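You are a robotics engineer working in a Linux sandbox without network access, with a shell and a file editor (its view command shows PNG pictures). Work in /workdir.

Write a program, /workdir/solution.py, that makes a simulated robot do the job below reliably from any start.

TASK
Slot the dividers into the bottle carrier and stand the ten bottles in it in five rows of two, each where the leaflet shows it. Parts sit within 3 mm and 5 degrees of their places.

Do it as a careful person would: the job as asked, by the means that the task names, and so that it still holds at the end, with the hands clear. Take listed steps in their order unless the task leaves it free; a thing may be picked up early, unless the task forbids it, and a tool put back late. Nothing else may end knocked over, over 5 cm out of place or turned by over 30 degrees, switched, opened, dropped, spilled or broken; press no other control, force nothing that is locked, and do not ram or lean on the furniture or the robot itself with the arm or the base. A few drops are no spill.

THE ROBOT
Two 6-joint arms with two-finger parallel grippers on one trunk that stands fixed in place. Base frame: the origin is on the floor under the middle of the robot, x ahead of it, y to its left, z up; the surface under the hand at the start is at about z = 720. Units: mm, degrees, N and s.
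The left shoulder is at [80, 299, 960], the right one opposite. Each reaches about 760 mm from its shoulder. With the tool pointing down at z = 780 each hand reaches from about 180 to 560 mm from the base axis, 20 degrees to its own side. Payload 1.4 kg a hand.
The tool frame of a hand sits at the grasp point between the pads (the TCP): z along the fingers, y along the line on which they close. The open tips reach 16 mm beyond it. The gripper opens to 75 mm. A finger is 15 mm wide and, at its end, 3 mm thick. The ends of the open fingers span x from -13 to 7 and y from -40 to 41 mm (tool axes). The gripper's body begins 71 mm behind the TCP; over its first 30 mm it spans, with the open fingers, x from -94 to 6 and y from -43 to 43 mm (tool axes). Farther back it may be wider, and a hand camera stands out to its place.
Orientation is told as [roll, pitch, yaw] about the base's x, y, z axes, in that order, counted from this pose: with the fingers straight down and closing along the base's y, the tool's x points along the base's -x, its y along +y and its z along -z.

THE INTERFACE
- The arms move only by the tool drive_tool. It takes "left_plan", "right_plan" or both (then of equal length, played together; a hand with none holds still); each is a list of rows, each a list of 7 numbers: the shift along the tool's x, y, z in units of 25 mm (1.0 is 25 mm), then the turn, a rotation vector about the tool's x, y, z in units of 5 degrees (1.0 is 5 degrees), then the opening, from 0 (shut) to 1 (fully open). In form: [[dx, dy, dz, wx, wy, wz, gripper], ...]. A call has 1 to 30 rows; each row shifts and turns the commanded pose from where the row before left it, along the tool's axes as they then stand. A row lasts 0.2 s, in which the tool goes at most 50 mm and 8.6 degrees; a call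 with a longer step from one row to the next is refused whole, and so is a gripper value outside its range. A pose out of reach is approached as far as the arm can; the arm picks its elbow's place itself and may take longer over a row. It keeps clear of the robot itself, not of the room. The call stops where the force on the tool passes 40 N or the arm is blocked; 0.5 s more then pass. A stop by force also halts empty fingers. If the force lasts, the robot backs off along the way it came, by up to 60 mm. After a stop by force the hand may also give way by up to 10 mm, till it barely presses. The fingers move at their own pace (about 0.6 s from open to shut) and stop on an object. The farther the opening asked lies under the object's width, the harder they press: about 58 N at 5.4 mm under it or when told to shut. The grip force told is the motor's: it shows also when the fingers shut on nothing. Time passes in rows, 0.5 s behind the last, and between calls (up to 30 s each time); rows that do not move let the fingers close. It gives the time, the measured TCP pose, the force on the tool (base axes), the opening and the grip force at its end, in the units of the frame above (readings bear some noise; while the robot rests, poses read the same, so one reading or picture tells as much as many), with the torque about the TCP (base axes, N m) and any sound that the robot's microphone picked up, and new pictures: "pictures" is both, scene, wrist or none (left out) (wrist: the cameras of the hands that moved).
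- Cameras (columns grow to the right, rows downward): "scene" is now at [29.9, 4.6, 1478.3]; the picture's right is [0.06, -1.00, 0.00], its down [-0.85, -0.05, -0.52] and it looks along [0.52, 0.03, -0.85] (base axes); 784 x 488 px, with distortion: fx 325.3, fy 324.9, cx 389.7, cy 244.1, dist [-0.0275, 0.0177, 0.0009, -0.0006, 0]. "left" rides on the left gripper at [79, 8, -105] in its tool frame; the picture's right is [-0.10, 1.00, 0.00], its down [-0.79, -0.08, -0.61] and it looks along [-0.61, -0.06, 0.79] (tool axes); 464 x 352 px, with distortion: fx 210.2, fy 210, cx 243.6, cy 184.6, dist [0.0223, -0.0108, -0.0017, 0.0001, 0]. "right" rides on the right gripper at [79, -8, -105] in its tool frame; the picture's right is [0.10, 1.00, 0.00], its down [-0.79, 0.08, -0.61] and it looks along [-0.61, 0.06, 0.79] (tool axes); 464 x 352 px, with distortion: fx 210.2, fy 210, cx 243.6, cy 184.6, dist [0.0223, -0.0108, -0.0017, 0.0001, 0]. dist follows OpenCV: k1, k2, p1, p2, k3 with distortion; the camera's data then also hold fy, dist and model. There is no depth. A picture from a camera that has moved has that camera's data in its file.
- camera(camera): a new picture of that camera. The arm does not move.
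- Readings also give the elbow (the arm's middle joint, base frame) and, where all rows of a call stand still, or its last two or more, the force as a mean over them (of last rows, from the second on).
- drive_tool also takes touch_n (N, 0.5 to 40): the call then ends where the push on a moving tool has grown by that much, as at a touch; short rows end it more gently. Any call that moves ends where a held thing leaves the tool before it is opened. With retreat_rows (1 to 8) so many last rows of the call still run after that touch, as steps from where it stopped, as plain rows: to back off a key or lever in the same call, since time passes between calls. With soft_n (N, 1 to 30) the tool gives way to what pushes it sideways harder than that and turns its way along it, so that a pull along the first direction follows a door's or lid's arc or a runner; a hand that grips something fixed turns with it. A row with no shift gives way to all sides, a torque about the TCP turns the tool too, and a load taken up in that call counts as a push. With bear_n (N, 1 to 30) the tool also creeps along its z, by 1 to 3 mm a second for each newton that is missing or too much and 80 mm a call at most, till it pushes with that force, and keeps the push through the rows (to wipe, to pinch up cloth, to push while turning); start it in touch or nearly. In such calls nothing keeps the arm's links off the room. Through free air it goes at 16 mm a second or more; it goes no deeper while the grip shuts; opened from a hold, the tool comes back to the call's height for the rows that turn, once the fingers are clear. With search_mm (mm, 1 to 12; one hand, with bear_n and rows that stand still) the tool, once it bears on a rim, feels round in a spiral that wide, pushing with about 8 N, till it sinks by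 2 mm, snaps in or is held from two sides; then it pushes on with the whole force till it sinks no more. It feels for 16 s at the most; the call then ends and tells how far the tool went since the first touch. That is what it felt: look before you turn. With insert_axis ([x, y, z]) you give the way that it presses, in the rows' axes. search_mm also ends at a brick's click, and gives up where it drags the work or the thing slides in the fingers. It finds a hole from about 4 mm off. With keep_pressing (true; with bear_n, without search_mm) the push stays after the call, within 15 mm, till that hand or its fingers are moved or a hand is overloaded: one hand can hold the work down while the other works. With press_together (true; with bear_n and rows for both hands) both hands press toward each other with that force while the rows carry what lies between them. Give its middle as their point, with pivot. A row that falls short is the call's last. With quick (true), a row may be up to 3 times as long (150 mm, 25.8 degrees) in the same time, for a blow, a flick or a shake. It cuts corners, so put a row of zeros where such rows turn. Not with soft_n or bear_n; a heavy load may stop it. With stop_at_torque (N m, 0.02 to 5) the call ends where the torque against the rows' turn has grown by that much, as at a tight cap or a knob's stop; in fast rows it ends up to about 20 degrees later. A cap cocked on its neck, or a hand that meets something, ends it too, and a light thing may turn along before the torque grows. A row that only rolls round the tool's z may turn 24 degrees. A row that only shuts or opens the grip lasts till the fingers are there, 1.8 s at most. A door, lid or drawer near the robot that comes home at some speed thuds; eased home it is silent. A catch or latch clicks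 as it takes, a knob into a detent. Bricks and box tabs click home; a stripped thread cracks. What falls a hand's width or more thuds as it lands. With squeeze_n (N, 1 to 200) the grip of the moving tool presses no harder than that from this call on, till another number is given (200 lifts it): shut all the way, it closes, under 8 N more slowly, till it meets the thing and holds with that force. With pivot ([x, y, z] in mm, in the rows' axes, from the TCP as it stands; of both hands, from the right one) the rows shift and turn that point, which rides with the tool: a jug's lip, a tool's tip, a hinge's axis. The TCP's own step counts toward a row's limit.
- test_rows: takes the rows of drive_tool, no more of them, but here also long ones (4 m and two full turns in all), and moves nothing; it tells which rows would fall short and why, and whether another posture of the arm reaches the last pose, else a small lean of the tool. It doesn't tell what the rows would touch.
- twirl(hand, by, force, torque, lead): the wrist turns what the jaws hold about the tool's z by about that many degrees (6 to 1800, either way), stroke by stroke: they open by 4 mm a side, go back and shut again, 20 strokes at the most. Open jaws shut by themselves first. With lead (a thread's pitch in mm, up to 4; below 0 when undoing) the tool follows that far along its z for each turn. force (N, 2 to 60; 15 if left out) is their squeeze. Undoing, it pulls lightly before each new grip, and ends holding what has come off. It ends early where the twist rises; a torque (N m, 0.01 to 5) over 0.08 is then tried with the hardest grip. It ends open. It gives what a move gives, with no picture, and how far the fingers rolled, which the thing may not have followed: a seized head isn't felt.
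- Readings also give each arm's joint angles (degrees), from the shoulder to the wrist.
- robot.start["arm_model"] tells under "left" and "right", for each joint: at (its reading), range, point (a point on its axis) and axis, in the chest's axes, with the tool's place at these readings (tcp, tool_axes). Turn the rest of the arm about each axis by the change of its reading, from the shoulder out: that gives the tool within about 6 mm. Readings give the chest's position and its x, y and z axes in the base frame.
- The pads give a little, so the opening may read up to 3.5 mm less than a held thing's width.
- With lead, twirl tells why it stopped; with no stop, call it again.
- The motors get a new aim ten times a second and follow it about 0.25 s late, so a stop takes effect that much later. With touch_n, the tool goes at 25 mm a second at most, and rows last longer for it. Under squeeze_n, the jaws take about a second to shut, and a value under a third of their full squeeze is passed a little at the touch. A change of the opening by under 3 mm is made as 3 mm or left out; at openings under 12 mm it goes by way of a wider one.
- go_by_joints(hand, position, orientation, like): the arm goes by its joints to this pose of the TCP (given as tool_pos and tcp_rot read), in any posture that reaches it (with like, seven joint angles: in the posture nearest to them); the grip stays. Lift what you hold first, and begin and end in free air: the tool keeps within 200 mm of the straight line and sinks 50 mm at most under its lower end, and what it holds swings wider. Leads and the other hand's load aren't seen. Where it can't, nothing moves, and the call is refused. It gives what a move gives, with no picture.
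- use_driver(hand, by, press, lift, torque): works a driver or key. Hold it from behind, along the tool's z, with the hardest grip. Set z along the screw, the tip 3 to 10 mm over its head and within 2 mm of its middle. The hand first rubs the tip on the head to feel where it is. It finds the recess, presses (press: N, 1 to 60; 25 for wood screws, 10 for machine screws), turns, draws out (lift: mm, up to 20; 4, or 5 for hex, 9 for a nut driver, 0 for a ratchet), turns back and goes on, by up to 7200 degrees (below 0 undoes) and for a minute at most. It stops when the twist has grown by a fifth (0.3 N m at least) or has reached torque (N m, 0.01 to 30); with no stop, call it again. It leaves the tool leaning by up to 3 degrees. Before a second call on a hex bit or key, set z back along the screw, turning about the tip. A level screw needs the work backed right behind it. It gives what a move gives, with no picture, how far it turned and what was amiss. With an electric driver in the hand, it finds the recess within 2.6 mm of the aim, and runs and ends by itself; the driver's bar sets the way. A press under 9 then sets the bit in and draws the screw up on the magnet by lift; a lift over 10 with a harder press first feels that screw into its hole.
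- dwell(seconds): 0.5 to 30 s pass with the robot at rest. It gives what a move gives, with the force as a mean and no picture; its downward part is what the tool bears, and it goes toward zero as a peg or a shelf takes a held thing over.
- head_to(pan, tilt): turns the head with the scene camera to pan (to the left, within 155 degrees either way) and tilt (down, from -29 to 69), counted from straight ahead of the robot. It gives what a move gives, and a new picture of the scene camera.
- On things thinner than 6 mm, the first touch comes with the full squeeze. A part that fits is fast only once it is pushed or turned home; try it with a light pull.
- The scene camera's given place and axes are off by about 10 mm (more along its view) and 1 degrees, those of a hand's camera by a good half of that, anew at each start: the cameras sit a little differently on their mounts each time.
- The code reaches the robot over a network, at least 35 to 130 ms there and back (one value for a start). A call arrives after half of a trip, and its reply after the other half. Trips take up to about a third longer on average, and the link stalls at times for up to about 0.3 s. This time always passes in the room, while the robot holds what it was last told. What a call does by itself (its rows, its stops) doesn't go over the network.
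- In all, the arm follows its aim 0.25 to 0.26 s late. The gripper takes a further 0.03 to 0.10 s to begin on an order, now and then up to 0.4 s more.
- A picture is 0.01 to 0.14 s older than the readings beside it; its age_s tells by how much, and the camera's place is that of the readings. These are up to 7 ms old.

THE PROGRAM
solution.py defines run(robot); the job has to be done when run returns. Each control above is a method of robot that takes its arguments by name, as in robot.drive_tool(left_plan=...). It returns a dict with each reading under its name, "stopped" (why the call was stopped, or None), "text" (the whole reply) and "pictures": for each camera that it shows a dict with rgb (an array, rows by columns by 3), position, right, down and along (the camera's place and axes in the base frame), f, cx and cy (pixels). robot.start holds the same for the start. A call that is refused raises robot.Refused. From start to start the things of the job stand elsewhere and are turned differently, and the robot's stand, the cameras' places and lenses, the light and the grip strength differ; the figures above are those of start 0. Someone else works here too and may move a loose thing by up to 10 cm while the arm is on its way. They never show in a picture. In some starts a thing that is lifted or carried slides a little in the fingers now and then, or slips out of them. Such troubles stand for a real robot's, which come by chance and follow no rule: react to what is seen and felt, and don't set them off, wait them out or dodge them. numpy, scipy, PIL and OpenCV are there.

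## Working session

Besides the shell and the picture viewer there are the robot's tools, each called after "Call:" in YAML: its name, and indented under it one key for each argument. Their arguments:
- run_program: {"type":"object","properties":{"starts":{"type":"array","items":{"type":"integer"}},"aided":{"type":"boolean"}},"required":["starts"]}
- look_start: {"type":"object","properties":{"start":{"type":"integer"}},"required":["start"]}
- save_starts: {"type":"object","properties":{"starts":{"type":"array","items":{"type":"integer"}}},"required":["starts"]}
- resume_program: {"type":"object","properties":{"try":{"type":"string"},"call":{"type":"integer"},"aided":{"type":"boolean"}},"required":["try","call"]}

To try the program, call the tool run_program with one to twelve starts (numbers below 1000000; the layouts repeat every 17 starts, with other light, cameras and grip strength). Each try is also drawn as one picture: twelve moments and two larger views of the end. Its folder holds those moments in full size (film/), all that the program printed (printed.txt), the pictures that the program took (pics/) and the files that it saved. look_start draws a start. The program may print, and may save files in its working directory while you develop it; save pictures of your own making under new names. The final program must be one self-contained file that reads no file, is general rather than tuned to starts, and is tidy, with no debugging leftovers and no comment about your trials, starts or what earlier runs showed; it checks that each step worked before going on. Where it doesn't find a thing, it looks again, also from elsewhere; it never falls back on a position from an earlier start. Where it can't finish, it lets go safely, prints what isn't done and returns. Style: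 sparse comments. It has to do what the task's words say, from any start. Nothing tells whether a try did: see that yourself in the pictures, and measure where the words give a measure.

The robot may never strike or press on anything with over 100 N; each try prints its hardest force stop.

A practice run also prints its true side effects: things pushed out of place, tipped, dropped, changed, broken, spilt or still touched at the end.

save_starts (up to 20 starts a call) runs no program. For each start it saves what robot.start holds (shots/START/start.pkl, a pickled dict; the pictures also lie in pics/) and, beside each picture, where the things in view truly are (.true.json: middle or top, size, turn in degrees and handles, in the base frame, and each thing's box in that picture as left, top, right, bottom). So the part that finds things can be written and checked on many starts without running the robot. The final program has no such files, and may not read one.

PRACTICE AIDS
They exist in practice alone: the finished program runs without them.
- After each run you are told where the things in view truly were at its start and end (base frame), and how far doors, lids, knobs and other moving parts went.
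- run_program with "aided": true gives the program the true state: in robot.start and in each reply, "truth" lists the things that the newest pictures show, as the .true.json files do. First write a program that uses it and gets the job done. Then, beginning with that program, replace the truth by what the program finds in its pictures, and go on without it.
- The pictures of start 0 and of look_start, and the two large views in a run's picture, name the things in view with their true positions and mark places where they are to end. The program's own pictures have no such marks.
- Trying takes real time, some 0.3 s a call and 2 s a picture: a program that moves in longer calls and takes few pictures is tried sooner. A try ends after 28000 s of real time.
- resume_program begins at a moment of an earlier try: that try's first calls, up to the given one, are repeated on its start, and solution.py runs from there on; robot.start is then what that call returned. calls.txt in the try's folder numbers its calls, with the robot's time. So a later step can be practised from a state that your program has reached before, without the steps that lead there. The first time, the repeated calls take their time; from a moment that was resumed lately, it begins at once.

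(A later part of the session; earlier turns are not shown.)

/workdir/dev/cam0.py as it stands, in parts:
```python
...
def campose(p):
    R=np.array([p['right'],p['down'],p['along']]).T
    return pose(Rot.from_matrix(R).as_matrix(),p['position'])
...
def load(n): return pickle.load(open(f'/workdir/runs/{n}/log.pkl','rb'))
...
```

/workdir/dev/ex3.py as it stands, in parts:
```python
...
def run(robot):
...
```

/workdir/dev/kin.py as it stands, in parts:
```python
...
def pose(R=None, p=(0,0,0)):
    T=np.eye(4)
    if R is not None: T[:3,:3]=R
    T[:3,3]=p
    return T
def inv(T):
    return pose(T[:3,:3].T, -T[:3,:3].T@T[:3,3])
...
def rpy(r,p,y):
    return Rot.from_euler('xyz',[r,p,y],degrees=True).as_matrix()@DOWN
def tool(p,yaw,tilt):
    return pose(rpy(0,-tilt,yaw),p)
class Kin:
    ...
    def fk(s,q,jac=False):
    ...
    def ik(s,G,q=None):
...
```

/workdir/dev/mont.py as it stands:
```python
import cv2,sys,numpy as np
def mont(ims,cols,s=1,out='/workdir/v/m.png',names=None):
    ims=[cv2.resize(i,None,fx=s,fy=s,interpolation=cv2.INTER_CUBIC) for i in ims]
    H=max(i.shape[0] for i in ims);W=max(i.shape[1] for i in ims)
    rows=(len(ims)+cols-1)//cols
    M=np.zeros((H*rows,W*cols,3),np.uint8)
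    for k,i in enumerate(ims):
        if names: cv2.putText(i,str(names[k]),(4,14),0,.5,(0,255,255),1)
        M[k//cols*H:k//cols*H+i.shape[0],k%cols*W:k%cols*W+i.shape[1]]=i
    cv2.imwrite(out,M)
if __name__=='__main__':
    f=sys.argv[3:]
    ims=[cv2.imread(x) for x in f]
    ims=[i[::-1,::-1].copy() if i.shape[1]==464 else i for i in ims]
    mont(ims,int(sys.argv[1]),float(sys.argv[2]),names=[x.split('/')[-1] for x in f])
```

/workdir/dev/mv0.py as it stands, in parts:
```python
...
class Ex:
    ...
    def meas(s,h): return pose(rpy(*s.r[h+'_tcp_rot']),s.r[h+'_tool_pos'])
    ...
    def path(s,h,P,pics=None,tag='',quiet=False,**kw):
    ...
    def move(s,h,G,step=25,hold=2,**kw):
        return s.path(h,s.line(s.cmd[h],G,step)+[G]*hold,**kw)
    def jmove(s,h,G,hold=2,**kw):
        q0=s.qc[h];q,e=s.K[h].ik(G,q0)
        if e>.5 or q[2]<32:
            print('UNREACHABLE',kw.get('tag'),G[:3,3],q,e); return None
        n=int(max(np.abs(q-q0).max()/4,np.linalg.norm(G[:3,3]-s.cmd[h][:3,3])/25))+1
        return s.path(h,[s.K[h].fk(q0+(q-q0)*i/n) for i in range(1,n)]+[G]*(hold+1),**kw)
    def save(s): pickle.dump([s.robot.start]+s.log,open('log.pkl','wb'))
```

View /workdir/v/m.png

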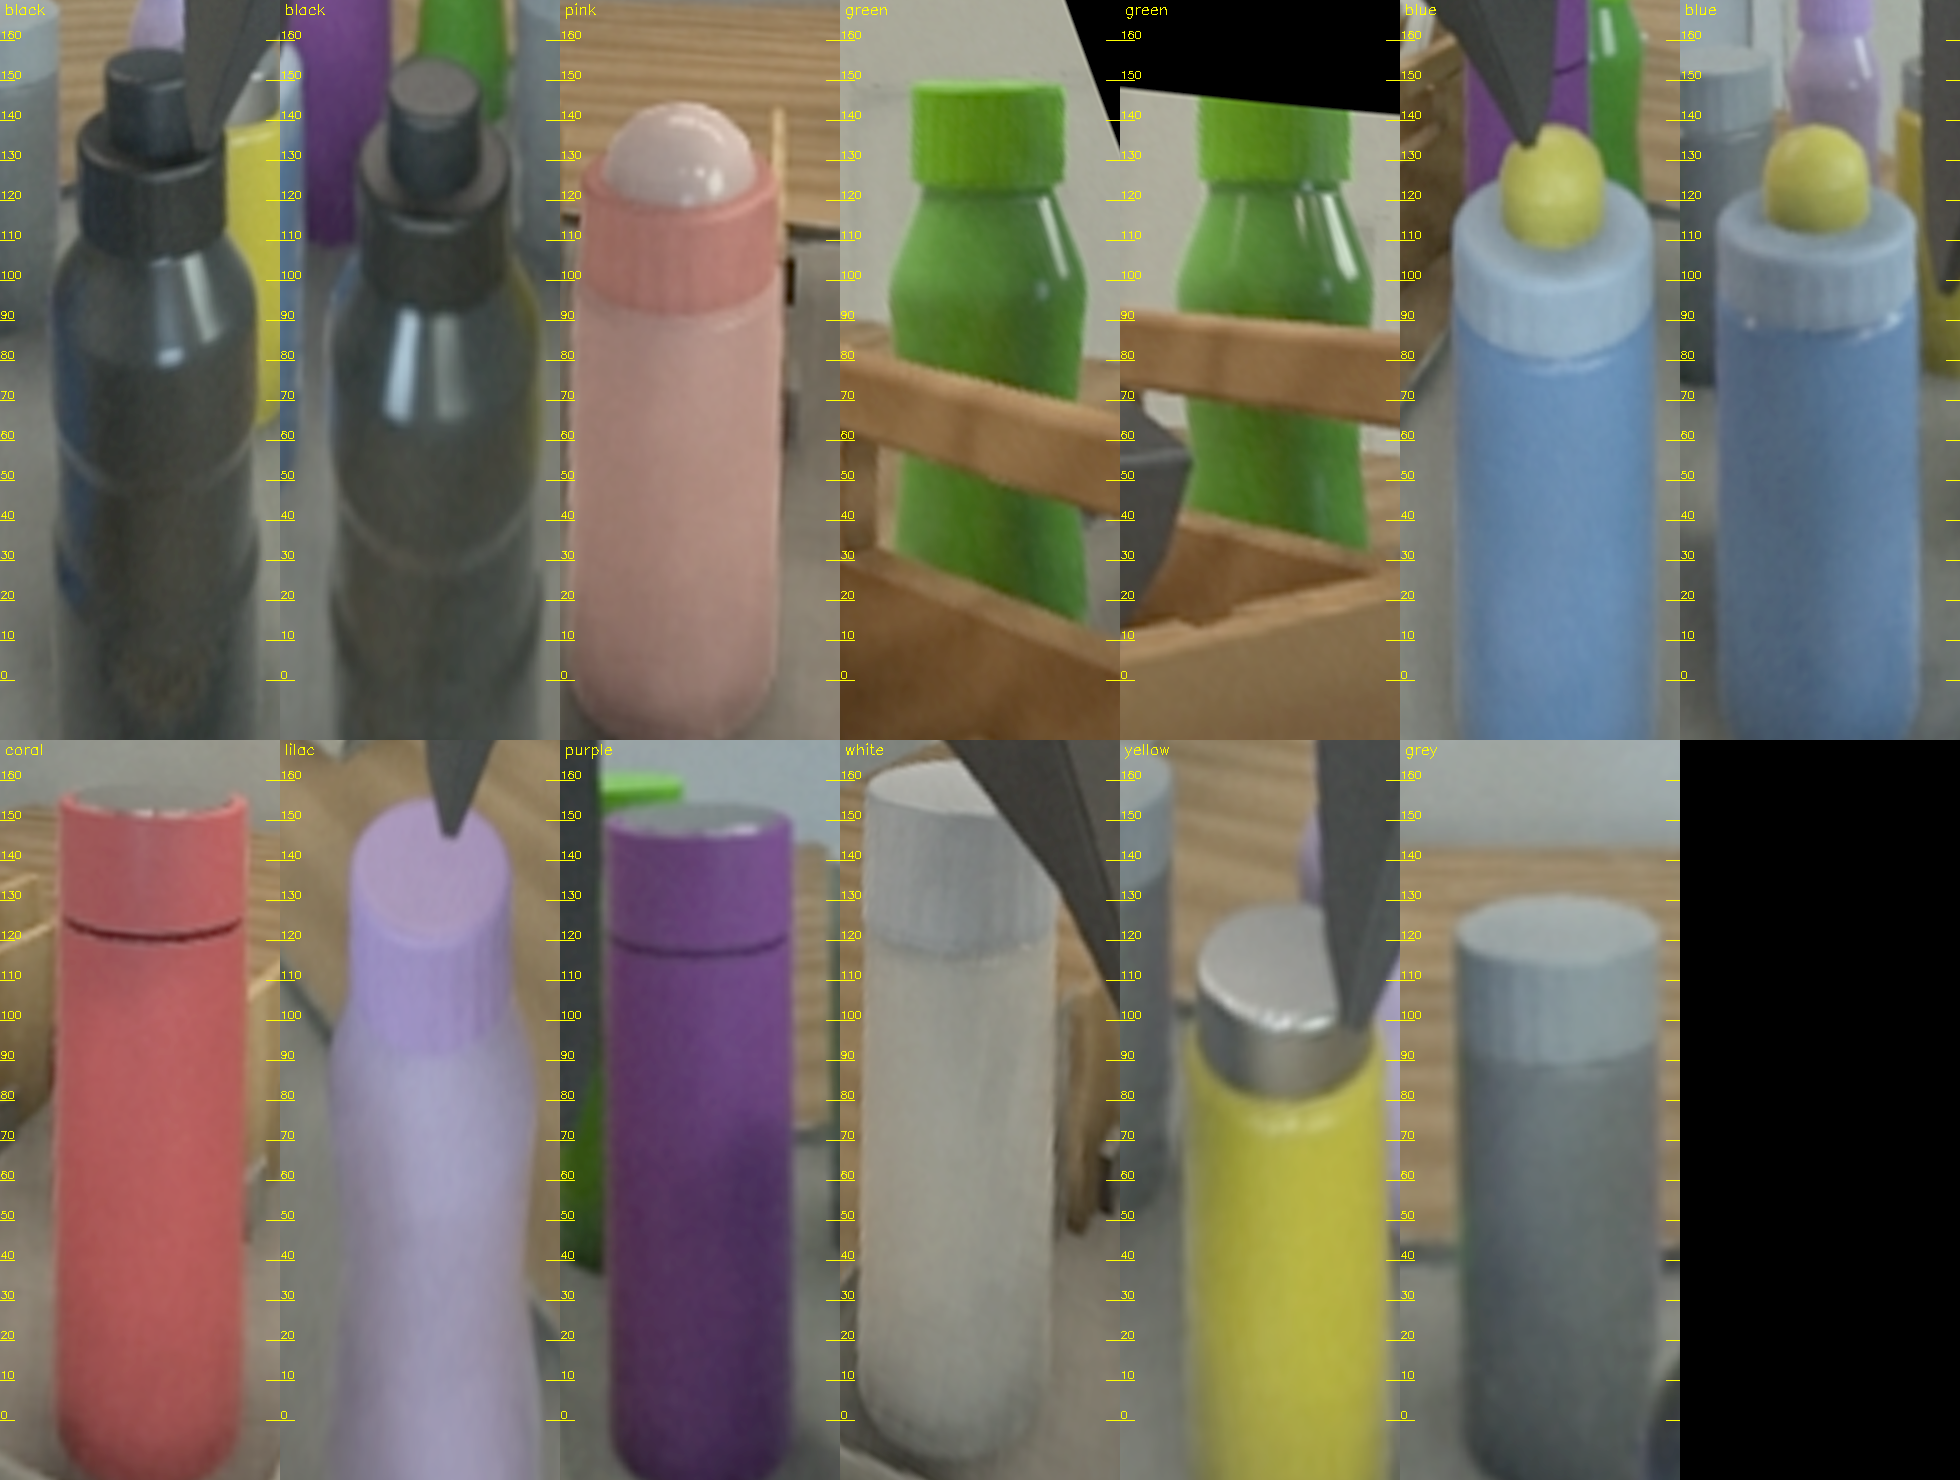

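```bash
cd /workdir/dev
python3 - <<'E'
from cam0 import *
for run in('004_start13','004_start14','004_start6'):
    L=load(run)
    for h in('left','right'):
        K=Kin(L[0]['arm_model'][h],np.array(L[0]['chest position']))
        E=[];D=[];C=[];last=None
        for r in L[1:]:
            q=np.array(r[h+'_joint angles'])[K.idx];T,J,_=K.fk(q,True);M=pose(rpy(*r[h+'_tcp_rot']),r[h+'_tool_pos'])
            if last is not None and np.allclose(last,r['cmd'][h]): continue
            last=r['cmd'][h]
            qm=K.ik(M,q)[0];E.append(np.r_[M[:3,3]-T[:3,3],qm-q])
            if h in r['pictures']: C.append(np.r_[(inv(M)@campose(r['pictures'][h]))[:3,3],(inv(T)@campose(r['pictures'][h]))[:3,3]])
            D.append(np.r_[K.ik(last,q)[0]-qm,J.T@np.r_[np.array(r[h+'_mean force'])/1000,r[h+'_moment']]])
        E=np.array(E);D=np.array(D)
        print(run,h,'pos-fk',E.mean(0),E.std(0),'cam',np.std(C,0))
        k=np.array([np.polyfit(D[:,j],D[:,6+j],1) for j in range(6)])
        print('   kp Nm/rad',k[:,0]*57.3,'res deg',((D[:,6:]-k[:,1])/k[:,0]-D[:,:6]).std(0))
        if run[-2:]=='14' and h=='left':
            print(np.c_[D[:,:6],D[:,:6]+D[:,6:]/np.radians([80,80,80,40,10,10])])
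E
```

```text
004_start13 left pos-fk [-0.15  0.01 -0.05  0.01 -0.04  0.07 -0.04  0.   -0.01] [0.22 0.23 0.26 0.03 0.06 0.09 0.07 0.04 0.05] cam [0.23 0.24 0.14 0.27 0.33 0.24]
   kp Nm/rad [-12.39  16.59 -55.85  10.2   -1.67  -3.98] res deg [0.55 0.95 0.74 5.04 2.36 1.58]
004_start13 right pos-fk [-0.24  0.02 -0.11  0.01 -0.06  0.11 -0.06  0.    0.01] [0.24 0.27 0.24 0.04 0.06 0.08 0.07 0.03 0.04] cam [0.47 0.29 0.19 0.43 0.33 0.22]
   kp Nm/rad [-13.26  17.75 -57.56  21.76   0.07  -2.43] res deg [ 0.6   0.88  0.59  2.32 60.58  2.84]
004_start14 left pos-fk [ 0.24 -0.05 -0.04 -0.01  0.05 -0.06  0.   -0.01 -0.  ] [0.16 0.26 0.23 0.04 0.04 0.06 0.06 0.04 0.04] cam [0.25 0.37 0.22 0.28 0.24 0.23]
   kp Nm/rad [-17.06  15.05 -51.77  20.12  -2.02  -2.7 ] res deg [0.4  1.01 0.48 2.3  1.89 2.19]
[[ 0.09  1.68 -2.48  1.13 -0.29  0.69  0.09  1.94 -1.77  2.1   0.1   0.06]
 [ 0.35  1.31 -1.07 -0.84 -0.72 -0.83  0.36  1.71 -0.15  0.75 -0.5   0.1 ]
 [ 0.06  1.33 -1.33 -0.34 -0.79 -1.14 -0.02  1.85 -0.52  0.86 -0.62 -0.44]
 [ 0.16  1.65 -1.21  1.51  0.73 -0.97  0.14  1.85 -0.61  2.62  0.39  0.02]
 [ 0.09  1.86 -2.14  1.26  0.72  1.01  0.14  2.49 -0.93  3.27  0.2   2.04]
 [-0.18 -1.92  0.6  -0.86  0.63  0.94 -0.12 -2.03 -0.16 -2.2   0.38  0.62]
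 [-0.27 -1.53  0.55  1.    0.78  1.19 -0.1  -1.78 -0.41 -0.59  0.45  1.35]
 [ 0.14  0.19  0.47 -1.14  0.77  0.84  0.23 -0.2  -0.12 -1.85  0.46  0.88]
 [ 0.45 -1.54  0.84 -1.24  0.77  0.87  0.49 -1.67  0.09 -2.34  0.67  0.86]
 [ 0.4  -1.64  0.51 -0.83  0.86 -0.74  0.5  -1.39  0.05 -1.38 -0.28 -0.33]
 [-0.29  1.42 -0.98  0.76 -0.74  0.7  -0.18  1.96  0.13  2.41 -0.77 -0.08]
 [-0.23 -1.24  1.    0.4   0.81  0.87 -0.15 -1.37  0.49 -0.47  0.54  1.08]
 [-0.12 -0.67 -0.37  0.7   0.82  1.11  0.01 -0.5  -0.3   0.65  0.37  0.91]
 [ 0.43  1.57 -1.33  0.73 -0.71 -0.87  0.47  2.11 -0.23  2.59 -0.25 -1.29]
 [-0.33 -1.46  0.89 -0.57 -0.71 -1.03 -0.33 -1.66  0.16 -1.73 -0.68 -0.54]
 [ 0.1  -1.49  1.06 -1.15 -0.49 -0.68  0.07 -1.81  0.17 -2.44 -0.46 -0.37]
 [ 0.18  1.41 -1.31 -0.87 -0.66 -0.11  0.12  2.01 -0.26  0.78 -0.39 -0.13]
 [ 0.31 -1.63  0.44  0.9   0.75  1.15  0.29 -1.99 -0.55 -0.81  0.75  2.31]
 [-0.18  1.43 -1.3   0.92 -1.08 -0.97 -0.12  1.9  -0.25  2.67 -0.78  0.49]
 [-0.57 -1.17  0.77 -0.51 -0.87  0.8  -0.49 -1.44 -0.03 -1.51 -1.39  0.23]
 [ 0.37 -0.89  0.88 -0.94  0.58  1.01  0.21 -1.06  0.24 -1.7   1.33  0.55]
 [ 0.42  0.64 -1.41  1.1   0.83  0.91  0.13  0.9  -0.71  1.9   1.46  0.14]
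 [-0.19  1.33 -1.77  1.24 -0.78 -0.79 -0.09  1.53 -1.1   2.09 -0.9  -0.53]
 [-0.33 -1.1   0.7   0.94 -0.49 -1.03 -0.22 -1.24  0.08  0.06 -0.77 -1.17]
 [-0.13  2.06 -2.3  -0.39  0.31  0.67  0.06  2.33 -1.46  0.84 -0.01 -0.15]
 [-0.07 -0.96  0.32 -0.35  0.28  1.44 -0.12 -1.19 -0.41 -1.3  -0.33  2.09]
 [ 0.55  1.18 -1.44  0.88  0.26 -0.95  0.36  1.49 -0.67  1.84  0.22 -0.09]]
004_start14 right pos-fk [ 0.21 -0.05 -0.1  -0.02  0.04 -0.03 -0.02 -0.01 -0.01] [0.26 0.21 0.24 0.03 0.05 0.08 0.07 0.04 0.04] cam [0.33 0.67 0.31 0.4  0.54 0.31]
   kp Nm/rad [-16.07  15.74 -60.33  12.88  -3.27  -1.83] res deg [0.59 0.69 0.57 4.1  1.58 3.62]
004_start6 left pos-fk [ 0.03  0.09  0.05 -0.01  0.03 -0.05  0.05 -0.01 -0.  ] [0.21 0.24 0.25 0.03 0.08 0.1  0.08 0.04 0.03] cam [0.25 0.27 0.2  0.28 0.28 0.29]
   kp Nm/rad [-18.    18.87 -67.06  21.74  -0.21  -6.26] res deg [ 0.37  0.76  0.47  2.59 20.92  1.  ]
004_start6 right pos-fk [ 0.05 -0.02  0.11 -0.    0.01 -0.04  0.03 -0.01 -0.01] [0.21 0.22 0.27 0.03 0.05 0.09 0.07 0.05 0.05] cam [0.31 0.45 0.21 0.3  0.46 0.26]
   kp Nm/rad [-24.35  18.86 -60.38  12.89  -0.72  -4.04] res deg [0.36 0.69 0.48 4.51 7.04 1.88]
```

```bash
cd /workdir/dev; cat > ex4.py <<'E'
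import sys
def run(robot):
    sys.stdout=open('out.txt','w')
    E=Ex(robot);h='left';K=E.K[h]
    def rep(tag):
        qm=K.ik(E.meas(h),E.q(h))[0]
        print(tag,E.r['time_s'],'cmd-q',E.qc[h]-qm,'q',qm,E.r.get(h+'_mean force'),E.r[h+'_moment'])
    E.move(h,E.cmd[h],quiet=True);rep('0')
    P=[tool([380,200,1000],0,0),tool([560,0,950],-30,45),tool([520,320,940],20,15)]
    for k in range(3):
        for i,G in enumerate(P):
            (E.jmove if k<2 else E.move)(h,G,quiet=True);rep(f'P{i}')
    E.jmove(h,tool([560,0,900],-30,45),quiet=True);rep('B')
    q0=E.qc[h].copy()
    for a in [0,.5,1,1.2,1.4,1.6,1.8,2,2.2,2.4,2.4,2.4,1.4,1.4,.6,.4,.2,0,-.2,-.4,-1,-2,-2,1,1,-1,0]:
        G=K.fk(q0+a*np.array([.5,1,-1,1,1,1]))
        E.path(h,[G,G],quiet=True);rep(f'{a:4}')
    t=time.time()
    for i in range(5): robot.camera(camera='left')
    print(time.time()-t, robot.camera(camera='scene').keys())
    E.save(); sys.stdout.flush()
E
cat kin.py mv0.py ex4.py > ../solution.py
```

```text
(no output)
```

Call:
run_program:
  starts: [14]
  aided: true

```text
start 14: the program ran to its end; ended at 64 s after 44 calls; force stops 0; side effects: none; picture: runs/006_start14/film.png
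truly, at the start (base frame, mm): bottle carrier middle [533.0, -4.0, 771.0], turned -92.0 degrees; divider middle [560.0, 393.0, 760.0], turned -100.0 degrees; divider middle [550.0, 344.0, 760.0], turned -100.0 degrees; divider middle [541.0, 295.0, 760.0], turned -100.0 degrees; divider middle [532.0, 246.0, 760.0], turned -100.0 degrees; small black sports bottle middle [387.0, -364.0, 801.0], turned 0.0 degrees; small pink bottle middle [425.0, 342.0, 792.0], turned 27.0 degrees; small green bottle middle [559.0, -233.0, 798.0], turned 74.0 degrees; small blue bottle middle [387.0, -274.0, 793.0], turned 111.0 degrees; coral pocket flask middle [409.0, 257.0, 800.0], turned 138.0 degrees; small lilac bottle middle [559.0, -405.0, 798.0], turned -175.0 degrees; purple pocket flask middle [473.0, -233.0, 800.0], turned -138.0 degrees; small white bottle middle [441.0, 426.0, 799.0], turned -111.0 degrees; small yellow bottle middle [473.0, -405.0, 785.0], turned -64.0 degrees; small grey bottle middle [528.0, -319.0, 787.0], turned -27.0 degrees; small bottle tray middle [473.0, -319.0, 726.0], turned -90.0 degrees
truly, at the end (base frame, mm): bottle carrier middle [474.0, 23.0, 771.0], turned -92.0 degrees; divider middle [541.0, 295.0, 760.0], turned -100.0 degrees; divider middle [532.0, 246.0, 760.0], turned -100.0 degrees; small black sports bottle middle [387.0, -364.0, 801.0], turned 0.0 degrees; small green bottle middle [559.0, -233.0, 798.0], turned 74.0 degrees; small blue bottle middle [387.0, -274.0, 793.0], turned 111.0 degrees; coral pocket flask middle [409.0, 257.0, 800.0], turned 138.0 degrees; small lilac bottle middle [559.0, -405.0, 798.0], turned -175.0 degrees; purple pocket flask middle [473.0, -233.0, 800.0], turned -138.0 degrees;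 small yellow bottle middle [473.0, -405.0, 785.0], turned -64.0 degrees; small grey bottle middle [528.0, -319.0, 787.0], turned -27.0 degrees; small bottle tray middle [473.0, -319.0, 726.0], turned -90.0 degrees; carrier leaflet middle [905.0, -42.0, 853.0], turned -101.0 degrees; divider tray middle [512.0, 326.0, 732.0], turned -100.0 degrees
```

```bash
cd /workdir; cat runs/006*/out.txt | tr -s ' ' | cut -c1-200
```

```text
0 1.2 cmd-q [ 0.02 -0.02 0.02 0. -0. 0.02] q [ 0.26 -6.36 103.87 82.27 90.49 -0.53] [0.12, 0.13, -0.02] [0.0, -0.03, 0.0]
P0 4.0 cmd-q [ 0.1 0.72 -0.69 0.4 -0.32 0.7 ] q [15.25 23.55 71.14 84.87 90.32 14.66] [-3.03, 1.13, -2.31] [0.02, -0.03, 0.0]
P1 8.1 cmd-q [ 0.25 1.54 -1.5 -1.12 0.21 -0.85] q [30.87 39.22 66.55 30.31 90.57 1.64] [-4.35, 2.5, -0.83] [0.01, 0.06, 0.03]
P2 11.7 cmd-q [-0.25 1.08 -1.46 0.95 0.53 0.67] q [-2.23 39.14 59.98 65.97 93.94 16.3 ] [-3.68, 0.17, -1.69] [-0.01, -0.06, -0.04]
P0 14.3 cmd-q [ 0.33 -1.58 1.3 0.4 -0.66 -0.67] q [15.02 25.85 69.15 84.87 90.66 16.02] [3.85, -0.88, 1.31] [0.0, -0.04, 0.04]
P1 18.4 cmd-q [ 0.46 1.44 -1.16 -1.18 -0.02 -0.97] q [30.65 39.32 66.2 30.37 90.81 1.77] [-4.45, 2.6, -0.81] [0.0, 0.07, 0.02]
P2 22.1 cmd-q [ 0.08 0.95 -0.2 0.28 0.7 1.03] q [-2.56 39.27 58.71 66.65 93.77 15.95] [-4.9, 0.13, -1.7] [-0.02, -0.06, -0.03]
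P0 24.7 cmd-q [ 0.23 -0.67 -0.44 1.12 -0.32 -0.27] q [15.12 24.95 70.89 84.14 90.31 15.63] [3.69, -1.06, 1.07] [0.03, -0.04, 0.03]
P1 27.9 cmd-q [ 0.52 1.57 -1.64 -0.93 0.06 -0.79] q [30.59 39.18 66.69 30.12 90.72 1.58] [-4.13, 2.77, -0.88] [-0.04, 0.05, 0.05]
P2 31.6 cmd-q [-0.19 2.18 -2.82 1.67 0.67 0.57] q [-2.28 38.04 61.34 65.25 93.8 16.4 ] [-5.31, -0.11, -1.78] [0.02, -0.07, -0.04]
B 35.2 cmd-q [ 0.03 1.68 0.87 -1.55 -0.37 -1.01] q [31.08 40.73 72.84 20.43 91.16 1.8 ] [-0.18, 0.09, 1.22] [0.01, 0.07, 0.03]
 0 36.2 cmd-q [ 0.07 1.69 0.79 -1.38 -0.28 -0.91] q [31.05 40.71 72.92 20.26 91.06 1.7 ] [-0.33, -0.15, 1.31] [0.0, 0.02, 0.04]
 0.5 37.2 cmd-q [ 0.15 1.9 0.11 -0.53 0.01 -0.53] q [31.21 40.99 73.12 19.89 91.28 1.82] None [0.01, 0.03, 0.03]
 1 38.3 cmd-q [ 0.37 1.54 -0.18 -0.28 0.49 -0.01] q [31.24 41.85 72.92 20.14 91.3 1.8 ] None [0.0, 0.0, -0.01]
 1.2 39.3 cmd-q [ 0.45 1.74 -0.41 -0.03 0.67 0.18] q [31.26 41.86 72.94 20.11 91.31 1.82] None [0.01, 0.02, -0.02]
 1.4 40.3 cmd-q [ 0.4 1.77 -0.7 0.21 0.57 0.27] q [31.41 42.03 73.02 20.06 91.61 1.93] None [-0.02, -0.03, -0.07]
 1.6 41.4 cmd-q [ 0.48 1.94 -0.88 0.41 0.76 0.45] q [31.43 42.06 73. 20.06 91.62 1.94] None [-0.02, -0.03, -0.03]
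 1.8 42.4 cmd-q [ 0.51 1.93 -1.14 0.69 0.86 0.73] q [31.5 42.28 73.06 19.98 91.73 1.86] None [-0.04, 0.03, -0.04]
 2 43.4 cmd-q [ 0.35 1.33 -0.84 0.27 0.67 0.58] q [31.76 43.07 72.56 20.6 92.12 2.22] None [-0.02, -0.01, -0.04]
 2.2 44.5 cmd-q [ 0.45 1.58 -1.15 0.63 0.86 0.78] q [31.77 43.03 72.67 20.44 92.12 2.22] None [-0.03, -0.04, -0.02]
 2.4 45.5 cmd-q [ 0.51 1.62 -1.15 0.78 0.93 0.74] q [31.8 43.18 72.47 20.49 92.25 2.46] None [-0.05, -0.01, -0.04]
 2.4 46.5 cmd-q [ 0.53 1.59 -1.04 0.7 1.04 0.75] q [31.78 43.21 72.36 20.57 92.14 2.44] [-3.4, 2.52, -0.06] [-0.03, -0.03, -0.03]
 2.4 47.5 cmd-q [ 0.53 1.56 -0.98 0.68 1.04 0.75] q [31.78 43.24 72.3 20.59 92.14 2.45] [-3.34, 2.52, -0.32] [-0.01, -0.04, -0.04]
 1.4 48.6 cmd-q [ 0.18 0.66 -0.11 -0.18 0.14 -0.14] q [31.63 43.15 72.42 20.46 92.04 2.33] None [0.01, 0.04, 0.0]
 1.4 49.6 cmd-q [ 0.16 0.67 -0.12 -0.18 0.13 -0.15] q [31.65 43.14 72.44 20.46 92.06 2.35] [0.46, -0.29, 0.44] [0.01, 0.02, 0.01]
 0.6 50.6 cmd-q [-0.11 -0.16 0.74 -1.01 -0.63 -0.72] q [31.53 43.16 72.37 20.5 92.03 2.11] None [-0.03, 0.0, 0.09]
 0.4 51.6 cmd-q [-0.16 -0.37 0.96 -1.21 -0.51 -0.88] q [31.47 43.18 72.34 20.49 91.69 2.07] None [0.02, 0.05, 0.06]
 0.2 52.6 cmd-q [-0.23 -0.53 1.08 -1.26 -0.62 -0.98] q [31.45 43.14 72.43 20.35 91.61 1.98] None [0.02, 0.05, 0.04]
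 0 53.7 cmd-q [-0.3 -0.69 0.59 -0.8 -0.59 -0.95] q [31.42 43.1 73.12 19.69 91.38 1.74] None [0.05, 0.05, 0.04]
-0.2 54.7 cmd-q [-0.38 -0.87 0.77 -1.01 -0.71 -1.06] q [31.39 43.08 73.13 19.69 91.29 1.65] None [0.06, 0.0, 0.08]
-0.4 55.7 cmd-q [-0.36 -1.01 0.92 -1.21 -0.65 -0.89] q [31.28 43.02 73.19 19.69 91.03 1.28] None [0.0, 0.06, 0.04]
 -1 56.8 cmd-q [-0.22 -1.67 1.26 -1.39 -0.52 -0.95] q [30.83 43.07 73.44 19.28 90.32 0.75] None [0.02, 0.04, 0.05]
 -2 57.8 cmd-q [-0.23 -1.83 0.69 -0.96 -0.56 -0.96] q [30.34 42.23 75.03 17.84 89.34 -0.25] None [0.01, 0.07, 0.07]
 -2 58.8 cmd-q [-0.23 -1.85 0.77 -1.02 -0.56 -0.96] q [30.34 42.25 74.95 17.9 89.35 -0.24] [4.27, -2.74, -0.24] [0.01, 0.07, 0.05]
 1 59.8 cmd-q [ 0.42 0.97 -0.94 1.07 0.83 0.73] q [31.2 42.44 73.67 18.8 90.96 1.06] None [-0.05, -0.02, -0.03]
 1 60.8 cmd-q [ 0.42 0.99 -0.98 0.98 0.76 0.66] q [31.19 42.41 73.71 18.89 91.02 1.13] [-3.4, 2.72, -0.69] [-0.06, -0.05, -0.04]
 -1 61.9 cmd-q [-0.25 -0.9 0.68 -0.88 -0.96 -0.96] q [30.86 42.31 74.03 18.76 90.75 0.76] None [0.04, 0.07, 0.05]
 0 62.9 cmd-q [ 0.07 0.03 -0.28 0.05 -0.02 -0.02] q [31.04 42.38 73.99 18.83 90.8 0.82] None [-0.02, -0.03, -0.01]
2.46156644821167 dict_keys(['stopped', 'text', 'taken', 'truth', 'pictures'])
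```

```bash
cd /workdir; ls; ls dev runs; cat dev/kin.py dev/mv0.py
```

```text
dev
pics
runs
shots
show.py
solution.py
start0
v
dev:
ba.pkl
ba.py
cam0.py
ex1.py
ex2.py
ex3.py
ex4.py
grip.py
he.pkl
kcal.pkl
kcal.py
kerr.py
kin.py
mont.py
mv0.py
off.py
t1.py
vlog.py

runs:
002_start16
003_start1
004_start13
004_start14
004_start6
005_start2
005_start5
006_start14
import numpy as np, cv2
from scipy.spatial.transform import Rotation as Rot

def rotv(v):
    return cv2.Rodrigues(np.asarray(v, float))[0]
def vec(R):
    return Rot.from_matrix(R).as_rotvec()
def pose(R=None, p=(0,0,0)):
    T=np.eye(4)
    if R is not None: T[:3,:3]=R
    T[:3,3]=p
    return T
def inv(T):
    return pose(T[:3,:3].T, -T[:3,:3].T@T[:3,3])
DOWN=np.diag([-1.,1,-1])
def rpy(r,p,y):
    return Rot.from_euler('xyz',[r,p,y],degrees=True).as_matrix()@DOWN
def tool(p,yaw,tilt):
    return pose(rpy(0,-tilt,yaw),p)
class Kin:
    def __init__(s,m,chest):
        idx=[i for i,a in enumerate(m['axis']) if np.linalg.norm(a)>.5]
        s.idx=idx
        s.at=np.array(m['at'])[idx]; s.rng=np.array(m['range'])[idx]
        s.pt=np.array(m['point'])[idx]+chest; s.ax=np.array(m['axis'])[idx]; s.ax/=np.linalg.norm(s.ax,axis=1)[:,None]
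        s.T0=pose(Rot.from_matrix(np.array(m['tool_axes']).T).as_matrix(),np.array(m['tcp'])+chest)
    def fk(s,q,jac=False):
        T=np.eye(4); ax=[];pt=[]
        for a,p,d in zip(s.ax,s.pt,np.radians(q-s.at)):
            ax.append(T[:3,:3]@a); pt.append(T[:3,:3]@p+T[:3,3])
            R=rotv(a*d); T=T@pose(R,p-R@p)
        T=T@s.T0
        if not jac: return T
        ax=np.array(ax);pt=np.array(pt)
        return T,np.vstack([np.cross(ax,T[:3,3]-pt).T,ax.T]),pt
    def ik(s,G,q=None):
        q=s.at.copy() if q is None else q.copy()
        for i in range(100):
            T,J,_=s.fk(q,True)
            e=np.r_[G[:3,3]-T[:3,3],200*vec(G[:3,:3]@T[:3,:3].T)]
            if np.linalg.norm(e)<.05: break
            J[3:]*=200
            d=np.degrees(np.linalg.solve(J.T@J+100*np.eye(6),J.T@e))
            d*=min(1,15/np.abs(d).max())
            q=np.clip(q+d,s.rng[:,0],s.rng[:,1])
        return q,np.linalg.norm(e)
import pickle, time
np.set_printoptions(precision=2,suppress=True,linewidth=170)
class Ex:
    def __init__(s,robot):
        s.robot=robot; st=s.r=robot.start
        s.K={h:Kin(st['arm_model'][h],np.array(st['chest position'])) for h in('left','right')}
        s.cmd={h:s.meas(h) for h in s.K}; s.g={h:1.0 for h in s.K}
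        s.qc={h:s.K[h].ik(s.cmd[h])[0] for h in s.K}
        s.log=[]
    def meas(s,h): return pose(rpy(*s.r[h+'_tcp_rot']),s.r[h+'_tool_pos'])
    def q(s,h): return np.array(s.r[h+'_joint angles'])[s.K[h].idx]
    def path(s,h,P,pics=None,tag='',quiet=False,**kw):
        rows=[];A=s.cmd[h];q=s.qc[h]
        for Q in P:
            q,e=s.K[h].ik(Q,q)
            if e>.5 or q[2]<32:
                print('UNREACHABLE',tag,Q[:3,3],q,e); return None
            D=inv(A)@Q;A=Q
            rows.append([float(x) for x in (*(D[:3,3]/25),*(np.degrees(vec(D[:3,:3]))/5),s.g[h])])
        while rows:
            k=dict(kw)
            if pics and len(rows)<=30: k['pictures']=pics
            s.r=r=s.robot.drive_tool(**{h+'_plan':rows[:30]},**k); rows=rows[30:]
        s.cmd[h]=A;s.qc[h]=q;M=s.meas(h)
        r['cmd']={k:v.copy() for k,v in s.cmd.items()}; r['tag']=tag; s.log.append(r)
        ex={k:v for k,v in r.items() if k not in s.robot.start and k not in('cmd','tag') and 'allow' not in k}
        if not quiet: print(tag,r['time_s'],'err',M[:3,3]-A[:3,3],'dq',s.q(h)-q,'F',r[h+'_ft_force'],'w',r[h+'_gripper_width'],r['stopped'],ex)
        return r
    def line(s,A,G,step=25):
        w=vec(A[:3,:3].T@G[:3,:3]); d=G[:3,3]-A[:3,3]
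        n=int(max(1,np.ceil(np.linalg.norm(d)/step),np.ceil(np.degrees(np.linalg.norm(w))/6)))
        return [pose(A[:3,:3]@rotv(w*i/n),A[:3,3]+d*i/n) for i in range(1,n+1)]
    def move(s,h,G,step=25,hold=2,**kw):
        return s.path(h,s.line(s.cmd[h],G,step)+[G]*hold,**kw)
    def jmove(s,h,G,hold=2,**kw):
        q0=s.qc[h];q,e=s.K[h].ik(G,q0)
        if e>.5 or q[2]<32:
            print('UNREACHABLE',kw.get('tag'),G[:3,3],q,e); return None
        n=int(max(np.abs(q-q0).max()/4,np.linalg.norm(G[:3,3]-s.cmd[h][:3,3])/25))+1
        return s.path(h,[s.K[h].fk(q0+(q-q0)*i/n) for i in range(1,n)]+[G]*(hold+1),**kw)
    def save(s): pickle.dump([s.robot.start]+s.log,open('log.pkl','wb'))
```

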